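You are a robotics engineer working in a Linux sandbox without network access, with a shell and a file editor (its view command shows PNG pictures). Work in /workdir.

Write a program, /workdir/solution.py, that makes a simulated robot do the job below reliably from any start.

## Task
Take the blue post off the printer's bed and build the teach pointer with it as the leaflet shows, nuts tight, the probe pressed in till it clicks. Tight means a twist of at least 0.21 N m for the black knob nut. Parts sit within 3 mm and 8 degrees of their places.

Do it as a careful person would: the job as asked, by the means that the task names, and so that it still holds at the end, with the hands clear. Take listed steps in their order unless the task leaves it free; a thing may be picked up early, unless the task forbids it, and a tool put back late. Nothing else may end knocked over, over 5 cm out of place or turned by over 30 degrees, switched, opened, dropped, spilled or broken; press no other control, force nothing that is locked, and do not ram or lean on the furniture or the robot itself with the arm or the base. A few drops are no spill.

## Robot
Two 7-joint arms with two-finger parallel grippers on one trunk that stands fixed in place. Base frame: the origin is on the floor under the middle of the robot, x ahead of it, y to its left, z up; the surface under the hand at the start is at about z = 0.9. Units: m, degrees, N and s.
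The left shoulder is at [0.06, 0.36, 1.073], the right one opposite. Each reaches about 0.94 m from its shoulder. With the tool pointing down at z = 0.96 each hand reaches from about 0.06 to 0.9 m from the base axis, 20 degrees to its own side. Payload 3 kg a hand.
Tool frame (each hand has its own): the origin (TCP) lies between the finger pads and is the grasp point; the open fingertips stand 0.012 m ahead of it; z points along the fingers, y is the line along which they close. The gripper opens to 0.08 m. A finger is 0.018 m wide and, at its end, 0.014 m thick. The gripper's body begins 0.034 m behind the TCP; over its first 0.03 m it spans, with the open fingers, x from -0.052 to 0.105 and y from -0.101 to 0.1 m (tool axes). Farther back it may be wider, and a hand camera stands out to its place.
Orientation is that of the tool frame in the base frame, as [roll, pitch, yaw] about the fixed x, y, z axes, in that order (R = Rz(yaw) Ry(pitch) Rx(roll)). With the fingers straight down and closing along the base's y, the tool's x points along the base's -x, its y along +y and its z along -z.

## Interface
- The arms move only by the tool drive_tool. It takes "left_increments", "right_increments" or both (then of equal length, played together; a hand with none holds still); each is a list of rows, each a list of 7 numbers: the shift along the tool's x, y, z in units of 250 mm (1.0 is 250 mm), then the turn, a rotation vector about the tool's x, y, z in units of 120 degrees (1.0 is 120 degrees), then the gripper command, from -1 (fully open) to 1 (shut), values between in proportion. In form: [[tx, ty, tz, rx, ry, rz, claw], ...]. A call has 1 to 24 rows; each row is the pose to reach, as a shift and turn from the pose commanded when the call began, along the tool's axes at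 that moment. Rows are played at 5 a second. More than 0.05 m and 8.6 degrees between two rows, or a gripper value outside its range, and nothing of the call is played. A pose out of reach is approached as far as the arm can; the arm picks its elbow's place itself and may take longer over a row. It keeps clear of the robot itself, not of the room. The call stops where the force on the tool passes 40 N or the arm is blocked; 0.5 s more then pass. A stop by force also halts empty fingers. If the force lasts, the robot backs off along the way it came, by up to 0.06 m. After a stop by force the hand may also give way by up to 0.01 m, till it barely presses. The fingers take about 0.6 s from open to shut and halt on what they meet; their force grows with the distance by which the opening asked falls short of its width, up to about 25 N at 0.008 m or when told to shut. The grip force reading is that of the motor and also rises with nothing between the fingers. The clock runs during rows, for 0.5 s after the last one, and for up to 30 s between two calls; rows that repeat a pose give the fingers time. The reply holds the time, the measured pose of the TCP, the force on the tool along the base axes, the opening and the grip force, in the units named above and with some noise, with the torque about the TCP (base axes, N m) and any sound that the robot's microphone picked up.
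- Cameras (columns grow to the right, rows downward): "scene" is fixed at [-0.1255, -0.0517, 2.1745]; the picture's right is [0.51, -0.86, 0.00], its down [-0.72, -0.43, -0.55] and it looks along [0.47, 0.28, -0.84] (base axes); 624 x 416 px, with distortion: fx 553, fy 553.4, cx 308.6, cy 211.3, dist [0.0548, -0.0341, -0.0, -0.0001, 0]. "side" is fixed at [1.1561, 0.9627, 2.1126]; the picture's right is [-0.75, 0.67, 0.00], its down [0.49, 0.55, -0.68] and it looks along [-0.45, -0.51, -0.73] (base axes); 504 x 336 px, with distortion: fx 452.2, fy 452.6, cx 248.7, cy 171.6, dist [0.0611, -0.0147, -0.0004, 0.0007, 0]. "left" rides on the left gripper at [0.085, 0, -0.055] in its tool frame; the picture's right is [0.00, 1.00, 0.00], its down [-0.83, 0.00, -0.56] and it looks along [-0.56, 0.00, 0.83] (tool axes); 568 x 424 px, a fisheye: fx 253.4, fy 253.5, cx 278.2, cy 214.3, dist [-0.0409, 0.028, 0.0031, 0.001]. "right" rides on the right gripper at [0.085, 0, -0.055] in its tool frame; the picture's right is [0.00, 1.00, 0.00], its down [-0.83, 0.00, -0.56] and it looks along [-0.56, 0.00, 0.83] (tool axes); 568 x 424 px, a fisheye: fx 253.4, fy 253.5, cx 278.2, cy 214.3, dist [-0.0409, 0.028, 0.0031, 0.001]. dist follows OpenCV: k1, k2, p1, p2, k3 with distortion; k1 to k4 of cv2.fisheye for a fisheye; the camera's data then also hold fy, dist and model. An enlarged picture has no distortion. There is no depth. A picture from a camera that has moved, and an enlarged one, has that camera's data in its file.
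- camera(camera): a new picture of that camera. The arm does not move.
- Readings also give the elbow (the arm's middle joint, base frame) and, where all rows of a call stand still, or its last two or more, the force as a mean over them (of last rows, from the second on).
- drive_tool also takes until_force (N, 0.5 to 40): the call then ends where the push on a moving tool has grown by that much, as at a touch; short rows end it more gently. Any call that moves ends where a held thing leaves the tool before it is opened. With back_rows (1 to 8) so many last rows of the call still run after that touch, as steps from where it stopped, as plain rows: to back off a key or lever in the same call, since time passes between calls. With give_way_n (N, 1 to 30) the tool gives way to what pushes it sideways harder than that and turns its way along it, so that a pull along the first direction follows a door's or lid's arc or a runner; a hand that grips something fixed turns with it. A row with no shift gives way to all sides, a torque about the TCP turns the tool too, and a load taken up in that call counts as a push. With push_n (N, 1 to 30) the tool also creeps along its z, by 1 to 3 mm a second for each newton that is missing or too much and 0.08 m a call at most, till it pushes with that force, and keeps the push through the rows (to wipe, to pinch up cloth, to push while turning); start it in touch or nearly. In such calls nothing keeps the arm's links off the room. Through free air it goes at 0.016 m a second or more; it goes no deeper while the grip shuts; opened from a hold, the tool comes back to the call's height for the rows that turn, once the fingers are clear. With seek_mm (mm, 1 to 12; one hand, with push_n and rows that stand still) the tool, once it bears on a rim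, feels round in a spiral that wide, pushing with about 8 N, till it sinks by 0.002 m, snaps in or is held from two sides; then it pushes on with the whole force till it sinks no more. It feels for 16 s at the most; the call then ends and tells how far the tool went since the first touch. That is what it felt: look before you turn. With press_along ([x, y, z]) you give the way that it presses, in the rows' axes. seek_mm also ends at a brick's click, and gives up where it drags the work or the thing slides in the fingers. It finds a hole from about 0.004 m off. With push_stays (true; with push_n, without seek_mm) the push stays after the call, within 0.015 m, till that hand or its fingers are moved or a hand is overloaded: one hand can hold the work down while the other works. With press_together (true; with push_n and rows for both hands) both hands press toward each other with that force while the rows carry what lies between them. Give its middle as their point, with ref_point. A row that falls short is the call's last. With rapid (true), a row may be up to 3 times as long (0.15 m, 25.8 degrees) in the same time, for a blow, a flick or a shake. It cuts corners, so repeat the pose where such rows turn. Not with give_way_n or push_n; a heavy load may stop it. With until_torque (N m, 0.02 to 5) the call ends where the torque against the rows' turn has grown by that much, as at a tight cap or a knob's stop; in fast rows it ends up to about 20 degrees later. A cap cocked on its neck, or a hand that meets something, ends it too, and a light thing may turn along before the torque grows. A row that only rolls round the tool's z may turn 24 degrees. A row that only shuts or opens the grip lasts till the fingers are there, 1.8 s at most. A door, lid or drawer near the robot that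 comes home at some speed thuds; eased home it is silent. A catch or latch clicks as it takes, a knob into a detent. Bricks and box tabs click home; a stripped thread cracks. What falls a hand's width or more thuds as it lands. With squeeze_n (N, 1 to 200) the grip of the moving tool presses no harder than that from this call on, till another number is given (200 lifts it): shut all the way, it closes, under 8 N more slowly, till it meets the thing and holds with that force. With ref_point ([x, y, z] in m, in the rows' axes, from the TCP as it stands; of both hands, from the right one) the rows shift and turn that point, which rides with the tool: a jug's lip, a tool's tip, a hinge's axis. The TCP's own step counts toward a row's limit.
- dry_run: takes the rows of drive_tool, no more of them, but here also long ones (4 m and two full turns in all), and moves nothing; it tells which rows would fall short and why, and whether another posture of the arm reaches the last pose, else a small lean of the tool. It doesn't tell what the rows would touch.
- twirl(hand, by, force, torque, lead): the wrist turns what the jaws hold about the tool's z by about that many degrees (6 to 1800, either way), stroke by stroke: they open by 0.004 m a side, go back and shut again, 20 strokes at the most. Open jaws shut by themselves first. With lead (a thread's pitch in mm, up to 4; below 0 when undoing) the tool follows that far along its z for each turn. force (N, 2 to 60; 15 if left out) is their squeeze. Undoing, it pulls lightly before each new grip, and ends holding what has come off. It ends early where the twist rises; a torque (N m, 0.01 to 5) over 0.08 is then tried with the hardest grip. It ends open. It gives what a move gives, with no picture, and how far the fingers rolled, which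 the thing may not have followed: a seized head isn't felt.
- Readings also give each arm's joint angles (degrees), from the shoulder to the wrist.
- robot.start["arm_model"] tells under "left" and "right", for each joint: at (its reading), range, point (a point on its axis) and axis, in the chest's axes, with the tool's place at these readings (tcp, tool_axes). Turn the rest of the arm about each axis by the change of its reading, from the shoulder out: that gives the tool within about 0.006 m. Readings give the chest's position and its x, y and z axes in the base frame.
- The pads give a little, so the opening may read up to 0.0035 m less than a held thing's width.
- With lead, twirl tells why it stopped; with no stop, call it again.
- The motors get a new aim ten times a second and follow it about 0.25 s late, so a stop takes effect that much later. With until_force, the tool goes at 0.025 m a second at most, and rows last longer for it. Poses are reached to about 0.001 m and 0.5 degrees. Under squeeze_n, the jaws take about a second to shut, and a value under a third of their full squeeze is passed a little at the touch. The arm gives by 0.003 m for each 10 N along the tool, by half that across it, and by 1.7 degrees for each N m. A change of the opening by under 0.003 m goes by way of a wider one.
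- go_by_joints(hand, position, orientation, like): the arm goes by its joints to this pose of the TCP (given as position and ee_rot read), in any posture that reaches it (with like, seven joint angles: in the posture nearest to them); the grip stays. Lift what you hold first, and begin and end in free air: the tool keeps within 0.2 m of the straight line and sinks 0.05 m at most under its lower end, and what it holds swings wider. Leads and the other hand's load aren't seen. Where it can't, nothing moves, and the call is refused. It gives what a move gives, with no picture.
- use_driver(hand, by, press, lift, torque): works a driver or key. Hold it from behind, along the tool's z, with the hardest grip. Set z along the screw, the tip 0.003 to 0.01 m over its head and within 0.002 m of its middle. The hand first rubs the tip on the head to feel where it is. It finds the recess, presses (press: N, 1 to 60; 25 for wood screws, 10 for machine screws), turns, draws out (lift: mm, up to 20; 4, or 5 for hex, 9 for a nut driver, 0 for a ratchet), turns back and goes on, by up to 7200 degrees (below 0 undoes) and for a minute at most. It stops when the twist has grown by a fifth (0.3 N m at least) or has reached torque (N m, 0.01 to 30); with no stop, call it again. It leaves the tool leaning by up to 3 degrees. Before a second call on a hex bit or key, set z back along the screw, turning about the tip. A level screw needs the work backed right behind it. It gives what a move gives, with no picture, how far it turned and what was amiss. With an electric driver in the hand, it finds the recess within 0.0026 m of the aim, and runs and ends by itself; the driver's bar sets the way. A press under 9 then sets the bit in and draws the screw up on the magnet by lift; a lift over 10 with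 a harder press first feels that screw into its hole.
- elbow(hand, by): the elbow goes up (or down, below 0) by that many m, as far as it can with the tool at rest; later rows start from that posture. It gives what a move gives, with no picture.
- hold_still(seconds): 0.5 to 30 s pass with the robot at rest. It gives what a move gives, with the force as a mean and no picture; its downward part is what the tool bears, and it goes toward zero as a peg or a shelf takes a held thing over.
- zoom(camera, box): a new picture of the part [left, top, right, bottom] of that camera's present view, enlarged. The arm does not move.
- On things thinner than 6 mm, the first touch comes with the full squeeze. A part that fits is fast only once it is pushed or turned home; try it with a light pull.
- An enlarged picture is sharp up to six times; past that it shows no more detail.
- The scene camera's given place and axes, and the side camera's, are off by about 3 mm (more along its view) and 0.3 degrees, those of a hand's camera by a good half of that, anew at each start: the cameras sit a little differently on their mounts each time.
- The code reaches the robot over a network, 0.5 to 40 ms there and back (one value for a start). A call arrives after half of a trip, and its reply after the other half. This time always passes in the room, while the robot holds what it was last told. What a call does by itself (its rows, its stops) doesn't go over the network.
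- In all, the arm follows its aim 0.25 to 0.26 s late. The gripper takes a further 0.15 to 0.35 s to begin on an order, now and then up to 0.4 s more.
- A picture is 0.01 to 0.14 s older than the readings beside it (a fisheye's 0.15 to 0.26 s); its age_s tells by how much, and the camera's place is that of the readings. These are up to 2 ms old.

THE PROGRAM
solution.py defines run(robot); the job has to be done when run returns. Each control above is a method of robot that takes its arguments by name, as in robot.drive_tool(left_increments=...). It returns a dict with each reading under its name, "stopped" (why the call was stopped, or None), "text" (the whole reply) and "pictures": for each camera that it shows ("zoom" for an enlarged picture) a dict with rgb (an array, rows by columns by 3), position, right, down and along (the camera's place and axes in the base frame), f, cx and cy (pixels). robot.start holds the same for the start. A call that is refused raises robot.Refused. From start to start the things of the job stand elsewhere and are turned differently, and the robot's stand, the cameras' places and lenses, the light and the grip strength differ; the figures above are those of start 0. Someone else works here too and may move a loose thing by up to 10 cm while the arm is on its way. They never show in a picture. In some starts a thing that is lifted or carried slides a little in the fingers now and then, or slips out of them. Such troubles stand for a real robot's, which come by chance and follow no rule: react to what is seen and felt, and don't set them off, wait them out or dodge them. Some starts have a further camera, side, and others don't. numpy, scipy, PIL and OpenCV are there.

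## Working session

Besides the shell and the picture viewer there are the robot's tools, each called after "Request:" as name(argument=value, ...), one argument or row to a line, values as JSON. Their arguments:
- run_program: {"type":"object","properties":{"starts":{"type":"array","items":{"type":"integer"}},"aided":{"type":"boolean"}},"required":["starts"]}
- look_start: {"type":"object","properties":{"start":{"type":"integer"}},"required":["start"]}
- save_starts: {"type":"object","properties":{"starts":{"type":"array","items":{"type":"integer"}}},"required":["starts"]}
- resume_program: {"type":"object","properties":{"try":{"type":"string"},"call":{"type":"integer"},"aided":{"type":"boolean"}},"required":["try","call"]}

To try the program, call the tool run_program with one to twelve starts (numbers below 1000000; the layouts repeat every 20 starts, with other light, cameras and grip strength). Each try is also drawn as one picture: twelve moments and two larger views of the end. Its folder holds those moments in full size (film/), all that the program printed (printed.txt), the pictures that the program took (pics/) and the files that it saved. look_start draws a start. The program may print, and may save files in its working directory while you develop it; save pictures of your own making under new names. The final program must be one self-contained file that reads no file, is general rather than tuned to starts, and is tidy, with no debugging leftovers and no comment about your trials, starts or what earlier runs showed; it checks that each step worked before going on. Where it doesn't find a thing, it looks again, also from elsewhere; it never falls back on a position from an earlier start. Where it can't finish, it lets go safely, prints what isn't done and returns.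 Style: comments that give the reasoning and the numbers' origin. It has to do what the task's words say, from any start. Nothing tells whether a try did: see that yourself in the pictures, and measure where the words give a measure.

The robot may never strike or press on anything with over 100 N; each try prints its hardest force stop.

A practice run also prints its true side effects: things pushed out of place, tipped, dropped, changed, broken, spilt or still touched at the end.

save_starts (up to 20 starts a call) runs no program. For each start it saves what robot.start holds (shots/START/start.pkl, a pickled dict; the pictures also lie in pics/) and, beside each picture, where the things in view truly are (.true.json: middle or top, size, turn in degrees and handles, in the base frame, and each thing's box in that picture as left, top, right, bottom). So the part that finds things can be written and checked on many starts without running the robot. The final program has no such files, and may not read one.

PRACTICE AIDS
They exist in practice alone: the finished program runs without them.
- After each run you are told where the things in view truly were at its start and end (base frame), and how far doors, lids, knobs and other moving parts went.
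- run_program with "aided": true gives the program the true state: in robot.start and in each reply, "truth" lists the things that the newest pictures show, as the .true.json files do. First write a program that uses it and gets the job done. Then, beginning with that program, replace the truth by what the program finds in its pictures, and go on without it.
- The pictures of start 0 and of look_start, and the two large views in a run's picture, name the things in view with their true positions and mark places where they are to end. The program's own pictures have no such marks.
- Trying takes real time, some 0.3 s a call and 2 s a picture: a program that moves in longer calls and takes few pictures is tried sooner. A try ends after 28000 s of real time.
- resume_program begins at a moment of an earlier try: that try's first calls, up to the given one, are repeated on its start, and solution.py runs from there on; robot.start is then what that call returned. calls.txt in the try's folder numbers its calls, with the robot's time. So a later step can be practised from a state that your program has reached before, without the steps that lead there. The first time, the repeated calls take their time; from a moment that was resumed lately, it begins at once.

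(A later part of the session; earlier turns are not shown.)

```bash
cd /workdir; cat dev/dbg.py dev/off.py dev/res.py dev/ed.py dev/mk.sh dev/lg.sh dev/cmp.py dev/show.py dev/plan_test.py; ls; ls runs | tail -30
```

```text
# ---- development aids
import pickle, time
np.set_printoptions(precision=2, suppress=True, linewidth=220)
DBG = dict(n=0, robot=None, clock=0, calls=0, b=None, t0=time.time(), truth=[])
LOG = open('log.txt', 'w')
_print = print
def fmt(x):
    b = DBG['b']
    if isinstance(x, Pose):
        o = b.stand.p if b and b.stand and x is not b.stand and np.linalg.norm(x.p) > .3 else 0
        return '(%.1f %.1f %.1f y%.1f t%.1f)' % (*((x.p - o) * 1000), x.yaw, x.tilt)
    if isinstance(x, Way):
        t = x.stops[:2][-1][0]
        return '%s c%.1f (%.0f %.0f %.0f) yaw%.0f lean%.0f q%s' % (x.arm.side[0], x.cost, *((t.p - b.stand.p) * 1000), wrap(heading(t.R[:, 1]) - 90), -np.degrees(np.arctan2(t.R[2, 0], -t.R[2, 2])), np.degrees(x.posture).round().astype(int).tolist())
    if isinstance(x, (float, np.floating)): return '%.3f' % x
    return str(x).replace('\n', '|')
def log(*a):
    LOG.write('[%d c%d v%d t%.0f] ' % (time.time() - DBG['t0'], DBG['calls'], DBG['n'], DBG['clock']) + ' '.join(map(fmt, a)) + '\n'); LOG.flush()
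def print(*a):
    log('PRINT', *a); _print(*a)
_vinit = View.__init__
def vinit(self, picture, arm):
    _vinit(self, picture, arm); DBG['n'] += 1; b = DBG['b']
    P = lambda p: p and (p.p, p.R)
    pickle.dump(dict(picture=picture, tool=P(self.tool), opening=self.opening, mount=P(arm.mount), side=arm.side, poses=[], truth=DBG['truth'],
                     bench=[P(x) for x in (b.tray, b.stand, b.leaflet, b.bed)], parts=[P(p.pose) for p in b.parts], held=P(arm.held) if arm.load else None,
                     load=b.parts.index(arm.load) if arm.load else None), open('v%03d.pkl' % DBG['n'], 'wb'))
View.__init__ = vinit
class Spy:
    def __init__(s, robot): s.robot, s.start, s.Refused = robot, robot.start, robot.Refused
    def __getattr__(s, n):
        f = getattr(s.robot, n)
        def g(**k):
            r = f(**k); DBG['calls'] += 1; DBG['clock'] = r.get('clock', DBG['clock']); DBG['truth'] = r.get('truth', [])
            extra = [x for x in r['text'].split('\n') if 'heard' in x]
            if extra or (r['stopped'] and 'as was asked' not in r['stopped'] and 'amount asked' not in r['stopped']): log('  !', n, r['stopped'], extra)
            return r
        return g
_binit = Bench.__init__
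def binit(self, arms): _binit(self, arms); DBG['b'] = self
Bench.__init__ = binit
_run = run
def run(robot):
    try: _run(Spy(robot))
    except Exception:
        import traceback; log(traceback.format_exc()); _print(traceback.format_exc()[-600:])
    log('END')
import sys,pickle,glob,json,time
sys.path.insert(0,'/workdir/dev')
from PIL import Image
for f in sorted(glob.glob('/workdir/src/*.py')): exec(compile(open(f).read(),f,'exec'))
np.set_printoptions(precision=2,suppress=True,linewidth=200)
class FakeRobot:
    def __init__(s,n): s.start=pickle.load(open(f'/workdir/shots/{n}/start.pkl','rb'))
def truths(n):
    T={}
    for f in glob.glob(f'/workdir/shots/{n}/pics/*.true.json'):
        for t in json.load(open(f))['things']:
            l=T.setdefault(t['name'],[])
            if not any(np.allclose(t['centre'],u['centre']) for u in l): l.append(t)
    return T
from PIL import ImageDraw
class FA: pass
def loadv(f):
    d=pickle.load(open(f,'rb')); a=FA(); a.pose=Pose(*d['tool']); a.opening=d['opening']; a.mount=Pose(*d['mount']); a.side=d['side']
    v=View(d['picture'],a); v.poses=[Pose(*p) for p in d['poses']]; return v
def grid(v,O,U,V,ur,vr,px=1000,step=.02,gamma=1,proj=None):
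    us=np.arange(ur[0],ur[1],1/px); vs=np.arange(vr[1],vr[0],-1/px)
    P=np.array(O)+us[None,:,None]*np.array(U)+vs[:,None,None]*np.array(V)
    uv=(proj or v.project)(P).astype(np.float32)
    im=cv2.remap(v.rgb if hasattr(v,'rgb') else v,uv[...,0],uv[...,1],cv2.INTER_CUBIC); im=(255*(im/255.)**gamma).astype(np.uint8)
    I=Image.fromarray(im); d=ImageDraw.Draw(I)
    for u in np.arange(np.ceil(ur[0]/step)*step,ur[1],step):
        c=(u-ur[0])*px; d.text((c+2,2),f'{u*1000:.0f}',fill=(255,255,0))
        for r in range(0,len(vs),4): d.point((c,r),fill=(255,0,255))
    for w in np.arange(np.ceil(vr[0]/step)*step,vr[1],step):
        c=(vr[1]-w)*px; d.text((2,c+2),f'{w*1000:.0f}',fill=(255,255,0))
        for r in range(0,len(us),4): d.point((r,c),fill=(255,0,255))
    return np.array(I)
def save(ims,f='/tmp/m.png',cols=None):
    cols=cols or len(ims); h=max(i.shape[0] for i in ims); w=max(i.shape[1] for i in ims); rows=-(-len(ims)//cols)
    M=np.zeros((h*rows,w*cols,3),np.uint8)
    for k,i in enumerate(ims): M[k//cols*h:k//cols*h+i.shape[0],k%cols*w:k%cols*w+i.shape[1]]=i
    Image.fromarray(M).save(f)
def boxes(v,bs,O=Pose(),gamma=.5,scale=1):
    im=(255*(v.rgb/255.)**gamma).astype(np.uint8); im=cv2.resize(im,None,fx=scale,fy=scale,interpolation=cv2.INTER_CUBIC)
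    cols=[(255,0,255),(0,255,255),(0,255,0),(255,255,0),(255,0,0),(0,90,255)]
    for k,(lo,hi) in enumerate(bs):
        b=np.array([lo,hi])*MM
        for ax in range(3):
            for i in (0,1):
                for j in (0,1):
                    P=np.zeros((60,3)); P[:,ax]=np.linspace(b[0,ax],b[1,ax],60); P[:,(ax+1)%3]=b[i,(ax+1)%3]; P[:,(ax+2)%3]=b[j,(ax+2)%3]
                    ok=(v.tool*v.arm.mount).inv()(O(P))[:,2]>.02
                    for u in (v.project(O(P))[ok]+.5)*scale-.5:
                        if np.abs(u).max()<5000: cv2.circle(im,(int(u[0]*16),int(u[1]*16)),10,cols[k%6],-1,cv2.LINE_AA,4)
    return im
log=lambda *a:None
def setarm(arm,q,opening):
    _,_,p,R=arm.chain.forward(q[None]); t=Pose(p[0],R[0]); arm.reply=dict(arm.reply)
    arm.reply[arm.side+'_position']=t.p; arm.reply[arm.side+'_ee_rot']=Rotation.from_matrix(t.R).as_euler('xyz',degrees=True)
    arm.reply[arm.side+'_joint angles']=np.degrees(q); arm.reply[arm.side+'_gripper_width']=opening; arm.aim=t
def state(run,k):
    n=int(run.split('start')[1])%20; f=f'/workdir/runs/{run}/v{k:03d}.pkl'
    d=pickle.load(open(f,'rb')); C=Crew(FakeRobot(n)); B=C.bench
    B.tray,B.stand,B.leaflet,B.bed=[p and Pose(*p) for p in d['bench']]
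    for p,x in zip(B.parts,d['parts']): p.pose=x and Pose(*x)
    v=loadv(f); v.d=d; v.held=d['held'] and Pose(*d['held']); v.load=None if d['load'] is None else B.parts[d['load']]
    return v,C,B
def ov(v,things,gamma=.8,scale=1,others=()):
    im=(255*(v.rgb/255.)**gamma).astype(np.uint8); im=cv2.resize(im,None,fx=scale,fy=scale,interpolation=cv2.INTER_CUBIC)
    cols=[(255,0,255),(0,255,0),(0,255,255),(255,255,0),(255,0,0),(0,90,255)]
    for k,(s,p) in enumerate(things):
        for u in (v.outline(s,p,others)[1]+.5)*scale-.5: cv2.circle(im,(int(u[0]*16),int(u[1]*16)),14,cols[k%6],-1,cv2.LINE_AA,4)
    return im
def small(im,h=400): return cv2.resize(im,None,fx=h/im.shape[0],fy=h/im.shape[0],interpolation=cv2.INTER_AREA)


# ---- resuming: rebuild the program's knowledge from an earlier try's pickles
def restore(robot, run, k, claw=None):
    import glob
    n = int(run.split('start')[1]) % 20
    now, spy = robot.start, Spy(robot)
    spy.start = pickle.load(open(f'/workdir/shots/{n}/start.pkl', 'rb'))
    b = Builder(spy); B = b.bench
    ds = [pickle.load(open(f'/workdir/runs/{run}/v{i:03d}.pkl', 'rb')) for i in range(1, k + 1)]
    d = ds[-1]
    B.tray, B.stand, B.leaflet, B.bed = [p and Pose(*p) for p in d['bench']]
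    for p, x in zip(B.parts, d['parts']):
        p.pose = x and Pose(*x); p.doubtful = not x
    for a in b.crew.arms:
        a.reply = now; a.aim = a.pose
        own = [x for x in ds if x['side'] == a.side]
        a.mount = Pose(*own[-1]['mount'])
        a.claw = 1 - 2 * a.opening / WIDEST
        if a.side == d['side']:
            b.crew.working = Way(0, a, [(a.aim, a.opening)], a.joints); arm = a
            if d['load'] is not None:
                a.load, a.held, a.width, a.claw = B.parts[d['load']], Pose(*d['held']), a.opening + MM, 1.0
    return b, arm
def truth(name):
    return [(np.round((np.array(t['centre']) - DBG['b'].stand.p) * 1000), t['yaw'], t['tilt']) for t in DBG['truth'] if name in t['name']]
def guarded(f):
    def run(robot):
        try: f(robot)
        except Exception:
            import traceback; log(traceback.format_exc()); _print(traceback.format_exc()[-900:])
    return run
def sub(f,a,b):
    f='/workdir/src/'+f if not '/' in f else f
    s=open(f).read(); assert s.count(a)==1,(f,a,s.count(a)); open(f,'w').write(s.replace(a,b))
def between(f,a,b,new):
    f='/workdir/src/'+f if not '/' in f else f
    s=open(f).read(); assert s.count(a)==1,(f,a,s.count(a)); i=s.index(a); j=s.index(b,i+1) if b else len(s); open(f,'w').write(s[:i]+new+s[j:])
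#!/bin/bash
cd /workdir; cat src/*.py dev/dbg.py $@ > solution.py; (cd /tmp; python3 -c "exec(open('/workdir/solution.py').read())"); python3 -m pyflakes solution.py 2>/dev/null
#!/bin/sh
# condensed log: lg.sh run from to
sed -E 's/^\[[0-9]+ (c[0-9]+) (v[0-9]+) t[0-9]+\]/\1\2/; s/ q\[.*\]//; s/  +/ /g; s/\[ /[/g; s/(\.[0-9]{2})[0-9]/\1/g; s/the commanded pose is now the measured one//; s/np\.float64//g' /workdir/runs/$1/log.txt | grep -v " stroke [0-9] None" | sed -n "${2:-1},${3:-999}p" | cut -c1-170
exec(open('/workdir/dev/off.py').read())
import re
NAMES={'pin adapter':'pin adapter','blue post':'blue printed part','yoke':'clamp yoke','knob nut':'black knob nut','collar':'grip collar','cap':'nose cap','probe':'steel probe','guard':'tip guard'}
SOL={'pin adapter':ADAPTER,'blue post':POST,'yoke':YOKE,'knob nut':NUT,'collar':COLLAR,'cap':CAP,'probe':PROBE,'guard':GUARD}
def rows(run):
    for l in open(f'/workdir/runs/{run}/log.txt'):
        m=re.match(r'\[\d+ c\d+ v(\d+) t\d+\] (in hand|hover|measured) ([a-z ]+) ([\d.]+) \((\S+) (\S+) (\S+) y(\S+) t(\S+)\)',l)
        if not m: continue
        k=int(m[1]); d=pickle.load(open(f'/workdir/runs/{run}/v{k:03d}.pkl','rb')); p=np.array([float(x) for x in m.groups()[4:7]])*MM+d['bench'][1][0]
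        ts=[t for t in d['truth'] if t['name']==NAMES[m[3]]]
        if not ts: continue
        c=p+SOL[m[3]].middle*[0,0,1]; t=min(ts,key=lambda t:np.linalg.norm(c-t['centre'])); e=(c-t['centre'])*1000
        T=Pose(*d['tool']); fwd=unit(((p-T(d['mount'][0]))*[1,1,0])); side=np.cross(UP,fwd)
        yield k,m[2],m[3],d['side'][0],float(m[4]),e@fwd,e@side,e[2],float(m[9]),t['tilt']
if __name__=='__main__':
    for r in rows(sys.argv[1]):
        if len(sys.argv)<3 or re.search(sys.argv[2],r[1]+' '+r[2]): print('v%d %s %s %s %.2f far%.1f side%.1f up%.1f tilt%.1f/%s'%r)
exec(open('/workdir/dev/off.py').read())
run=sys.argv[1]; ims=[]
for k in sys.argv[2:]:
    v,C,B=state(run,int(k.rstrip('o')))
    th=([(v.load.solid,v.tool*v.held)] if v.load else [])+[(p.solid,p.pose) for p in B.parts if p.pose]
    im=small(ov(v,th if k.endswith('o') else []),420).copy(); cv2.putText(im,k,(4,16),0,.6,(255,255,0),2); ims.append(im)
save(ims,cols=min(3,len(ims)))
exec(open('/workdir/dev/off.py').read())
NAMES={'pin adapter':'pin adapter','blue post':'blue printed part','yoke':'clamp yoke','knob nut':'black knob nut','collar':'grip collar','cap':'nose cap','probe':'steel probe','guard':'tip guard'}
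def world(n):
    r=FakeRobot(n); C=Crew(r); B=C.bench; T=truths(n)
    st=np.array(T['clamp yoke'][0]['centre'][:2])-[.035,.16]
    B.stand=upright([*st,.904]); B.tray=upright([st[0]-.01,st[1],.9]); B.leaflet=upright([st[0]-.005,st[1]+.295,.9])
    key=np.array(T['print key'][0]['centre'][:2]) if 'print key' in T else st+[.254,-.243]
    B.bed=upright([key[0]+.096,key[1]+.243,.9])
    used={}
    for p in B.parts:
        l=T.get(NAMES[p.name],[]); k=used.get(p.name,0); used[p.name]=k+1
        if k<len(l):
            t=l[k]; p.pose=p.resting(np.array([*t['centre'][:2],t['foot_top_z'][0]]),t['yaw']+90,t['tilt'])
    for a in C.arms:
        q,ok=a.chain.postures([C.waiting_place(a)]); setarm(a,q[0],.08)
    return r,C,B,st
def desc(way,st):
    t=way.stops[1][0]; return f"{way.arm.side[0]} c{way.cost:.1f} ({(t.p[0]-st[0])*1000:.0f},{(t.p[1]-st[1])*1000:.0f},{(t.p[2]-.904)*1000:.0f}) yaw{wrap(heading(t.R[:,1])-90):.0f} lean{np.degrees(np.arctan2(t.R[2,0],-t.R[2,2]))*-1:.0f}"
NOTES=[]
def fake_travel(C,way):
    arm=way.arm
    if C.working and C.working.arm is not arm: C.park()
    C.working=way; t=time.time()
    try:
        out,qs,bi=Space(C.bench,arm).route(way)
        NOTES.append(('d' if np.abs(qs[1]-qs[2]).max()<1e-6 else 'T')+(f'{time.time()-t:.0f}s' if time.time()-t>1.5 else ''))
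    except Trouble as e:
        S=Space(C.bench,arm); load=arm.held(arm.load.solid.sparse_skin) if arm.load else None
        NOTES.append('NOROUTE '+str(e))
    setarm(arm,way.posture,way.stops[0][1])
Crew.travel=fake_travel
def follow(way):
    q=way.arm.chain.solve(way.posture,[way.stops[-1][0]])[0][0]; setarm(way.arm,q,way.stops[-1][1])
def step(C,P,part,goals,st,verbose=True):
    t=time.time(); NOTES.clear()
    for k,goal in enumerate(goals):
        pick=P.choose_pick(part,goal)
        if pick:
            arm=pick.arm; C.travel(pick); follow(pick)
            held=pick.stops[1][0].inv()*part.pose
            arm.load,arm.held,part.pose=part,held,None
            place=P.place_way(Space(P.bench,pick.arm,part),part,goal,held,pick.stops[2][1],(0,) if goal.is_seat else part.spins)
            if not place: print('   NOPLACE',part.name,desc(pick,st)); arm.load=None; return None
            C.travel(place); arm.load=None; follow(place)
            if verbose: print(f'   {part.name:12s} g{k} {desc(pick,st)} -> {desc(place,st)} {time.time()-t:.1f}s',*NOTES)
            part.pose=place.stops[1][0]*held
            return goal
    print('   FAIL',part.name,((part.pose.p[:2]-st)*1000).round(),round(part.pose.tilt),f'{time.time()-t:.1f}s')
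if __name__=='__main__':
  for n in map(int,sys.argv[1:]):
    r,C,B,st=world(n); P=Planner(B,C.arms); print(n,st)
    step(C,P,B.parts[1],P.rest_goals(B.parts[1],0),st)
    for part in B.parts:
        for i in range(4):
            if not part.pose: print('   no truth',part.name); break
            g=step(C,P,part,itertools.chain([P.seat_goal(part)],P.rest_goals(part,part.pose.tilt)),st)
            if not g or g.is_seat: break
        if part.pose:
          seat=min(B.seats(part),key=lambda s:np.linalg.norm(s.p-part.pose.p)); part.pose=seat
          if part.solid is NUT:
            t=time.time(); w=P.stroke_way(part,seat); NOTES.clear()
            if w: C.travel(w); follow(w)
            print('     stroke',w and desc(w,st),w and round(np.degrees(np.linalg.norm(w.stops[1][0].step_to(w.stops[2][0])[3:]))),f'{time.time()-t:.1f}s',*NOTES)
    sys.stdout.flush()
dev
old
pics
runs
shots
solution.py
src
start0
011_start4
012_start4
013_start4
014_start4
015_start4
016_start4
017_start4
018_start4
019_start4
020_start4
021_start4
022_start4
023_start4
024_start4
025_start4
026_start4
027_start4
028_start0
028_start1
028_start11
028_start4
029_start1
029_start10
030_start1
030_start10
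030_start13
030_start5
031_start10
032_start13
033_start13
```

```bash
cd /workdir; grep -n "" runs/030_start1/log.txt | sed -E 's/ q\[.*\]//; s/  +/ /g' | cut -c1-190 | sed -n '60,215p'
```

```text
60:[492 c215 v47 t359] PRINT Trouble: there is no room for the hand at the yoke
61:[492 c215 v47 t359] PRINT Trouble: there is no place for the yoke as it is held
62:[492 c215 v47 t359] PRINT Trouble: there is no place for the yoke as it is held
63:[515 c225 v49 t376] measured yoke 0.736 (19.5 -209.7 3.2 y-179.0 t3.8)
64:[515 c225 v49 t376] pick yoke True l c3.3 (21 -276 14) yaw91 lean8
65:[533 c236 v50 t393] hover yoke 0.968 (19.3 -208.5 2.8 y-179.3 t3.4) [-0.2 1.22 -0.33]
66:[549 c243 v51 t404] in hand yoke 0.970 (19.2 -211.0 66.0 y-179.3 t3.2) [-0.28 -0.09 0.63 0.09 -0.07 -0.05]
67:[549 c243 v51 t404] put yoke True l c1.2 (-0 65 74) yaw-90 lean12
68:[562 c248 v52 t412] in hand yoke 0.914 (0.9 -0.9 183.5 y-0.0 t0.4) [-0.04 -0.78 -0.51 0.23 -0. -0.04]
69:[562 c248 v52 t412] seat 0.593 (350.2 -19.6 904.0 y0.1 t0.0)
70:[574 c252 v53 t419] in hand yoke 0.911 (-0.5 0.9 93.6 y-0.1 t0.6) [-0.03 0.77 0.01 0.29 0. -0.04]
71:[574 c252 v53 t419] seat 0.693 (350.0 -20.0 904.0 y-0.1 t0.0)
72:[580 c254 v53 t422] slide yoke [-0.01 -0.5 16.05] [0.3 0.5 1.1]
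73:[591 c258 v54 t429] in hand yoke 0.969 (-0.1 0.4 185.6 y0.0 t0.3) [0.07 0.46 0.04 0.14 0.01 0.09]
74:[591 c258 v54 t429] seat 0.598 (349.9 -19.5 904.0 y0.0 t0.0)
75:[604 c262 v55 t436] in hand yoke 0.940 (-0.1 -1.0 94.1 y-0.0 t0.6) [-0.01 0.13 -0.16 0.25 0.01 -0.05]
76:[604 c262 v55 t436] seat 0.684 (349.9 -20.2 904.0 y-0.1 t0.0)
77:[612 c264 v55 t441] slide yoke [ 0.2 -0.5 -0.14] [0.2 0.3 0.7]
78:[627 c273 v57 t452] measured yoke 0.633 (-0.2 0.1 67.3 y0.5 t0.5)
79:[640 c273 v57 t452] pick knob nut True r c3.2 (72 -326 19) yaw150 lean20
80:[668 c281 v58 t480] hover knob nut 0.763 (67.9 -324.7 -4.0 y-0.0 t0.0) [-0.77 -0.34 0. ]
81:[680 c288 v59 t489] in hand knob nut 0.617 (68.5 -324.9 10.3 y0.0 t0.0) [ 0.05 0.29 -0.07 0.09 -0.08 0. ]
82:[680 c288 v59 t489] put knob nut True r c2.6 (2 -61 102) yaw135 lean20
83:[693 c293 v60 t495] in hand knob nut 0.578 (0.2 -56.9 91.0 y-15.2 t1.7) [-0.54 0.33 -3.09 -1. -1.62 0.01]
84:[694 c293 v60 t495] seat 0.749 (349.9 -19.4 904.0 y0.3 t0.0)
85:[699 c295 v60 t499] nut on True [-0.76 0.3 5.79] [-0.7 0.1 0.6]
86:[709 c296 v60 t502] nut turned [-6.86 1.1 5.59] [ 2.2 -1.1 -4.4] None
87:[729 c305 v62 t518] measured knob nut 0.828 (0.3 -58.5 83.3 y-115.4 t0.2)
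88:[734 c305 v62 t518] stroke l c1.8 (4 -61 98) yaw-30 lean-33
89:[751 c312 v63 t536] nut 0.832 (0.1 -58.6 84.8 y0.0 t0.0) [-0.19 0.05 6.8 ]
90:[768 c317 v63 t546] stroke 0 False [-0.01, -0.05, -0.03] [ 1.3 -1. 0.7] 0.028 22.700
91:[782 c321 v63 t554] stroke 1 False [0.0, 0.02, 0.04] [ 1.5 1.4 -0.1] 0.027 23.100
92:[797 c325 v63 t562] stroke 2 False [0.05, 0.05, 0.03] [ 3.1 -0.5 0.2] 0.027 23.300
93:[811 c329 v63 t569] stroke 3 False [-0.02, -0.01, -0.03] [ 2.3 -1.4 1.3] 0.027 23.100
94:[825 c333 v63 t577] stroke 4 False [-0.05, -0.04, 0.0] [ 0.9 -0.7 1.7] 0.027 23.100
95:[840 c337 v63 t585] stroke 5 False [-0.06, -0.05, -0.04] [3.9 0.3 2. ] 0.027 23.000
96:[855 c341 v63 t593] stroke 6 False [-0.05, -0.1, 0.03] [ 2.8 -1. 2.5] 0.027 23.500
97:[864 c347 v64 t602] nut 0.874 (0.3 -58.6 82.9 y0.0 t0.0) [-0.04 0.03 4.87]
98:[881 c352 v64 t611] stroke 0 False [0.01, 0.01, -0.02] [ 3.9 -1.2 -0.1] 0.027 23.100
99:[900 c356 v64 t619] stroke 1 False [-0.02, -0.04, -0.04] [-0.1 -0.2 0.3] 0.027 22.600
100:[916 c360 v64 t626] stroke 2 False [-0.02, 0.02, -0.03] [ 1.2 -1.3 0.4] 0.027 22.700
101:[934 c364 v64 t634] stroke 3 False [-0.01, 0.02, 0.03] [0.6 0.9 3.4] 0.027 22.400
102:[950 c368 v64 t641] stroke 4 False [-0.04, -0.02, -0.04] [ 1.5 -1. -0.1] 0.027 22.900
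103:[968 c372 v64 t649] stroke 5 False [-0.03, 0.01, -0.01] [ 3.1 -4.1 1. ] 0.027 23.000
104:[989 c376 v64 t657] stroke 6 False [0.13, 0.12, 0.01] [ 3.3 -2.5 -0.9] 0.027 22.800
105:[1000 c382 v65 t666] nut 0.850 (0.3 -58.6 80.9 y0.0 t0.0) [-0. 0.08 2.93]
106:[1025 c387 v65 t675] stroke 0 False [0.04, 0.06, 0.02] [ 3.1 -1.6 3.3] 0.027 23.100
107:[1054 c391 v65 t683] stroke 1 False [-0.03, 0.02, 0.0] [ 4.2 1.5 -0.2] 0.027 22.900
108:[1081 c395 v65 t691] stroke 2 False [0.08, 0.04, -0.02] [ 4.2 -3.4 -0.4] 0.027 22.700
109:[1104 c399 v65 t699] stroke 3 False [0.05, 0.01, -0.04] [ 2.8 -5.1 0.4] 0.027 23.600
110:[1128 c403 v65 t707] stroke 4 False [0.06, 0.01, -0.07] [ 2.1 -3.4 -1.1] 0.027 23.300
111:[1150 c407 v65 t715] stroke 5 False [0.03, 0.03, -0.09] [ 3.9 -1.7 0.7] 0.027 23.200
112:[1171 c411 v65 t723] stroke 6 True [-0.03, -0.13, -0.17] [-2.2 1.9 0.6] 0.027 23.400
113:[1181 c417 v66 t731] nut 0.733 (-0.8 -59.0 82.2 y0.0 t0.0) [-1.14 -0.33 4.23]
114:[1196 c422 v66 t741] stroke 0 False [-0.08, -0.08, 0.18] [ 1.5 -1. 0.3] 0.027 23.600
115:[1212 c426 v66 t748] stroke 1 False [0.01, 0.02, 0.18] [ 1.8 -3. 0.1] 0.027 22.700
116:[1229 c430 v66 t756] stroke 2 False [0.09, 0.09, 0.17] [ 0.4 -4.4 0. ] 0.027 23.800
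117:[1241 c434 v66 t764] stroke 3 False [-0.01, -0.03, 0.19] [ 0.6 -3.2 -0.9] 0.027 22.600
118:[1252 c436 v66 t767] pick knob nut False l c3.7 (-96 -232 24) yaw-135 lean-0
119:[1260 c440 v67 t778] hover knob nut 0.712 (-95.5 -232.0 0.0 y-0.0 t0.0) [0.43 0.38 0. ]
120:[1269 c447 v68 t787] in hand knob nut 0.715 (-95.4 -231.8 14.7 y-0.0 t0.4) [-0.24 0.18 0.15 0.26 -0.24 0. ]
121:[1269 c447 v68 t787] put knob nut False l c1.4 (-24 165 24) yaw-135 lean1
122:[1282 c453 v69 t796] in hand knob nut 0.705 (-24.9 165.1 25.5 y-0.1 t0.1) [-0.06 -0.09 -0.11 -0.01 0.02 -0. ]
123:[1287 c455 v69 t801] set down True [ 0.33 -0.95 -0.47]
124:[1299 c457 v69 t805] pick knob nut True l c3.5 (-22 167 23) yaw-135 lean20
125:[1309 c462 v70 t818] hover knob nut 0.716 (-23.6 165.1 0.0 y-0.1 t0.0) [0.69 0.99 0. ]
126:[1318 c469 v71 t827] in hand knob nut 0.329 (-24.1 165.0 14.5 y-0.1 t0.4) [-0.09 0.21 0.01 0.24 -0.26 -0. ]
127:[1318 c469 v71 t827] PRINT Trouble: the knob nut is not to be made out in the fingers
128:[1318 c469 v71 t827] put knob nut False l c0.9 (-65 -216 23) yaw-45 lean20
129:[1336 c475 v72 t840] in hand knob nut 0.651 (-62.4 -218.8 23.2 y89.8 t0.4) [-0.66 -0.47 -3.3 0.21 -0.28 -0. ]
130:[1342 c477 v72 t844] set down True [ 0.27 -0.69 -0.27]
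131:[1352 c479 v72 t848] pick knob nut True l c3.1 (-64 -216 23) yaw-45 lean20
132:[1363 c484 v73 t862] hover knob nut 0.791 (-62.5 -218.5 0.0 y89.8 t0.0) [-0.68 0.45 0. ]
133:[1372 c491 v74 t871] in hand knob nut 0.662 (-62.7 -218.4 13.5 y89.8 t0.2) [ 0.05 0.07 0.06 0.2 -0.14 -0. ]
134:[1372 c491 v74 t871] put knob nut True l c2.1 (-4 61 102) yaw-30 lean20
135:[1387 c496 v75 t880] in hand knob nut 0.582 (-0.5 59.1 94.0 y105.4 t0.2) [ 0.05 -0.02 -0.02 -0.03 -0.03 -0. ]
136:[1388 c496 v75 t880] seat 0.834 (351.0 -21.3 904.0 y-0.0 t0.0)
137:[1394 c498 v75 t884] nut on True [-0.37 0.11 6.16] [-0.6 -0.3 0. ]
138:[1405 c499 v75 t887] nut turned [6.73 1.51 5.96] [1.9 0.4 0.7] None
139:[1420 c508 v77 t899] measured knob nut 0.846 (0.1 58.5 83.0 y5.6 t0.6)
140:[1425 c508 v77 t899] stroke r c1.9 (-3 60 98) yaw150 lean-45
141:[1445 c516 v78 t917] nut 0.842 (0.1 58.3 85.9 y0.0 t0.0) [ 0.09 -0.35 7.93]
142:[1465 c521 v78 t926] stroke 0 False [0.08, 0.03, 0.01] [-2.2 0.8 0.1] 0.027 23.300
143:[1489 c525 v78 t934] stroke 1 False [0.03, -0.04, 0.02] [-2.1 1.9 0.8] 0.027 23.100
144:[1509 c529 v78 t941] stroke 2 False [0.03, 0.02, -0.04] [-3. 3.1 0. ] 0.027 23.200
145:[1530 c533 v78 t949] stroke 3 False [0.01, -0.02, -0.02] [-3. -1.3 3.9] 0.027 23.300
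146:[1549 c537 v78 t957] stroke 4 False [-0.04, -0.04, 0.03] [-2. 1.1 0.6] 0.027 22.800
147:[1566 c541 v78 t965] stroke 5 False [0.06, 0.01, 0.0] [-1.8 -2.7 -0.1] 0.027 22.600
148:[1583 c545 v78 t972] stroke 6 False [-0.05, -0.09, -0.02] [-3. 0.1 2.9] 0.027 23.400
149:[1595 c551 v79 t981] nut 0.769 (-0.2 58.9 79.6 y0.0 t0.0) [-0.2 0.29 1.64]
150:[1614 c556 v79 t991] stroke 0 False [-0.01, -0.02, -0.04] [-2.8 -1.9 -0.3] 0.027 22.900
151:[1630 c560 v79 t998] stroke 1 False [-0.01, -0.09, -0.02] [-3.6 -0.4 1.9] 0.027 22.800
152:[1646 c564 v79 t1007] stroke 2 False [0.1, -0.06, 0.01] [-4.6 -4.3 -0.2] 0.027 22.400
153:[1663 c568 v79 t1015] stroke 3 False [-0.02, -0.05, -0.02] [-0.8 1.8 0. ] 0.027 23.300
154:[1681 c572 v79 t1022] stroke 4 False [0.02, 0.02, -0.06] [-5.6 -1.9 0.1] 0.027 23.100
155:[1699 c576 v79 t1030] stroke 5 False [-0.06, -0.09, 0.02] [-5.6 -1.1 -0.1] 0.027 22.500
156:[1720 c580 v79 t1039] stroke 6 False [-0.08, -0.05, 0.0] [-4.8 -2.3 1.7] 0.027 22.700
157:[1732 c586 v80 t1048] nut 0.791 (-1.4 60.2 82.2 y0.0 t0.0) [-1.41 1.54 4.18]
158:[1751 c591 v80 t1057] stroke 0 False [0.01, 0.0, -0.03] [ 0.1 3.1 -0.1] 0.027 22.900
159:[1772 c595 v80 t1065] stroke 1 False [0.0, -0.04, 0.04] [-2.8 -0.1 0.1] 0.027 22.700
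160:[1793 c599 v80 t1073] stroke 2 False [0.03, -0.01, -0.02] [-3.2 -3.6 0.9] 0.027 23.000
161:[1815 c603 v80 t1081] stroke 3 False [0.16, 0.15, -0.05] [-1.1 -1.5 -0.1] 0.027 22.500
162:[1834 c607 v80 t1088] stroke 4 False [0.08, 0.19, 0.01] [-3. 0.1 -0.2] 0.027 22.600
163:[1853 c611 v80 t1096] stroke 5 False [-0.02, -0.04, -0.01] [-2.2 1. 0.3] 0.027 23.000
164:[1869 c615 v80 t1104] stroke 6 True [0.03, -0.05, -0.15] [0.4 0.1 0.8] 0.026 23.500
165:[1878 c621 v81 t1112] nut 0.816 (-2.8 61.3 80.5 y0.0 t0.0) [-2.81 2.61 2.52]
166:[1890 c626 v81 t1122] stroke 0 False [0.01, -0.01, 0.08] [1.5 1.9 2. ] 0.027 22.600
167:[1902 c630 v81 t1130] stroke 1 False [-0.02, -0.07, 0.06] [2.6 2.9 1.7] 0.027 23.100
168:[1914 c634 v81 t1138] stroke 2 False [-0.02, 0.06, 0.17] [1.8 1.8 2.3] 0.027 22.800
169:[1925 c638 v81 t1145] stroke 3 False [0.0, -0.03, 0.16] [3.7 2.6 2.6] 0.027 23.200
170:[1936 c640 v81 t1149] pick collar True l c1.6 (53 -123 50) yaw135 lean10
171:[1958 c654 v82 t1178] hover collar 0.559 (52.8 -122.5 0.0 y0.0 t0.0) [-0.29 -0.13 0. ]
172:[1969 c661 v83 t1187] in hand collar 0.775 (52.3 -122.1 18.1 y0.0 t0.1) [-0.16 0.16 -0.27 0.02 -0.13 0. ]
173:[1969 c661 v83 t1187] put collar True l c1.3 (1 -0 154) yaw135 lean10
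174:[1980 c667 v84 t1194] in hand collar 0.748 (-0.4 -1.0 179.9 y0.0 t0.6) [ 0.2 -0.18 -5.92 -0.34 -0.32 0. ]
175:[1980 c667 v84 t1194] seat 0.340 (-0.9 1.4 37.5 y-118.4 t0.0)
176:[1984 c670 v85 t1196] in hand collar 0.751 (-1.5 1.8 184.8 y-0.0 t0.1) [-0.07 0.07 -0.12 -0.11 -0.01 0. ]
177:[1984 c670 v85 t1196] seat 0.347 (-0.9 1.4 37.5 y-118.4 t0.0)
178:[2001 c673 v85 t1206] slide collar [-0.63 0.46 -0.2 ] [-0.2 0. 0.2]
179:[2015 c681 v87 t1216] measured collar 0.333 (-1.0 3.0 84.5 y0.0 t0.4)
180:[2069 c704 v97 t1258] measured collar 0.181 (-62.0 -35.7 46.4 y-179.1 t36.1)
181:[2084 c710 v99 t1273] measured collar 0.160 (-149.7 -173.8 35.9 y171.3 t107.2)
182:[2105 c723 v101 t1297] measured collar 0.294 (143.3 -78.2 21.9 y-17.8 t72.5)
183:[2168 c750 v111 t1348] measured collar 0.252 (-108.8 3.3 23.0 y-0.1 t105.3)
184:[2189 c757 v113 t1366] measured collar 0.425 (-90.3 70.7 57.4 y-179.4 t126.5)
185:[2190 c757 v113 t1366] pick collar True r c5.3 (-120 70 41) yaw-180 lean-58
186:[2202 c763 v114 t1377] hover collar 0.379 (-83.9 62.7 57.0 y179.3 t125.4) [ 6.4 -7.94 -0.4 ]
187:[2209 c767 v114 t1383] width 0.000 0.046
188:[2213 c769 v114 t1387] PRINT Trouble: the fingers did not close on the collar
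189:[2233 c777 v116 t1402] measured collar 0.560 (-87.9 49.8 77.9 y0.2 t127.3)
190:[2276 c777 v116 t1402] PRINT Trouble: the collar cannot be gripped where it is
191:[2312 c783 v118 t1446] measured collar 0.273 (-46.8 36.3 79.3 y148.5 t144.1)
192:[2379 c808 v128 t1494] measured collar 0.239 (-75.1 -8.3 41.0 y158.0 t127.8)
193:[2397 c815 v130 t1507] measured collar 0.156 (-160.9 246.8 49.5 y-90.6 t150.3)
194:[2416 c824 v132 t1523] measured collar 0.269 (-159.6 -158.2 17.5 y0.1 t97.9)
195:[2474 c849 v142 t1564] measured collar 0.257 (-164.9 -229.9 23.5 y112.8 t156.5)
196:[2493 c857 v144 t1580] measured collar 0.332 (-98.4 -14.6 28.9 y-1.6 t96.7)
197:[2493 c857 v144 t1580] PRINT Trouble: the collar was not found
198:[2568 c883 v154 t1632] measured collar 0.398 (-108.4 -5.0 55.7 y0.2 t125.4)
199:[2616 c883 v154 t1632] PRINT Trouble: the collar cannot be gripped where it is
200:[2658 c891 v156 t1676] measured collar 0.214 (-92.3 -7.0 42.4 y-0.4 t107.1)
201:[2720 c917 v166 t1723] measured collar 0.347 (-109.5 -41.2 22.6 y0.2 t100.7)
202:[2738 c926 v168 t1741] measured collar 0.389 (-109.2 6.6 56.1 y0.2 t124.5)
203:[2791 c926 v168 t1741] PRINT Trouble: the collar cannot be gripped where it is
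204:[2827 c932 v170 t1785] measured collar 0.368 (-98.5 -0.7 64.0 y0.2 t127.6)
205:[2875 c932 v170 t1785] PRINT Trouble: the collar cannot be gripped where it is
206:[2905 c938 v172 t1824] measured collar 0.182 (-57.7 13.4 71.0 y-142.2 t160.6)
207:[2958 c963 v182 t1863] measured collar 0.132 (-155.8 238.6 47.3 y-113.0 t125.4)
208:[2973 c971 v184 t1877] measured collar 0.373 (-107.7 -1.0 56.0 y0.3 t125.4)
209:[3017 c971 v184 t1877] PRINT Trouble: the collar cannot be gripped where it is
210:[3053 c978 v186 t1919] measured collar 0.452 (-80.5 12.6 53.7 y0.2 t121.8)
211:[3105 c978 v186 t1919] PRINT Trouble: the collar cannot be gripped where it is
212:[3105 c978 v186 t1919] PRINT Trouble: giving up
213:[3131 c980 v186 t1953] PRINT Not built in: collar, cap, probe, guard
214:[3131 c980 v186 t1953] END
```

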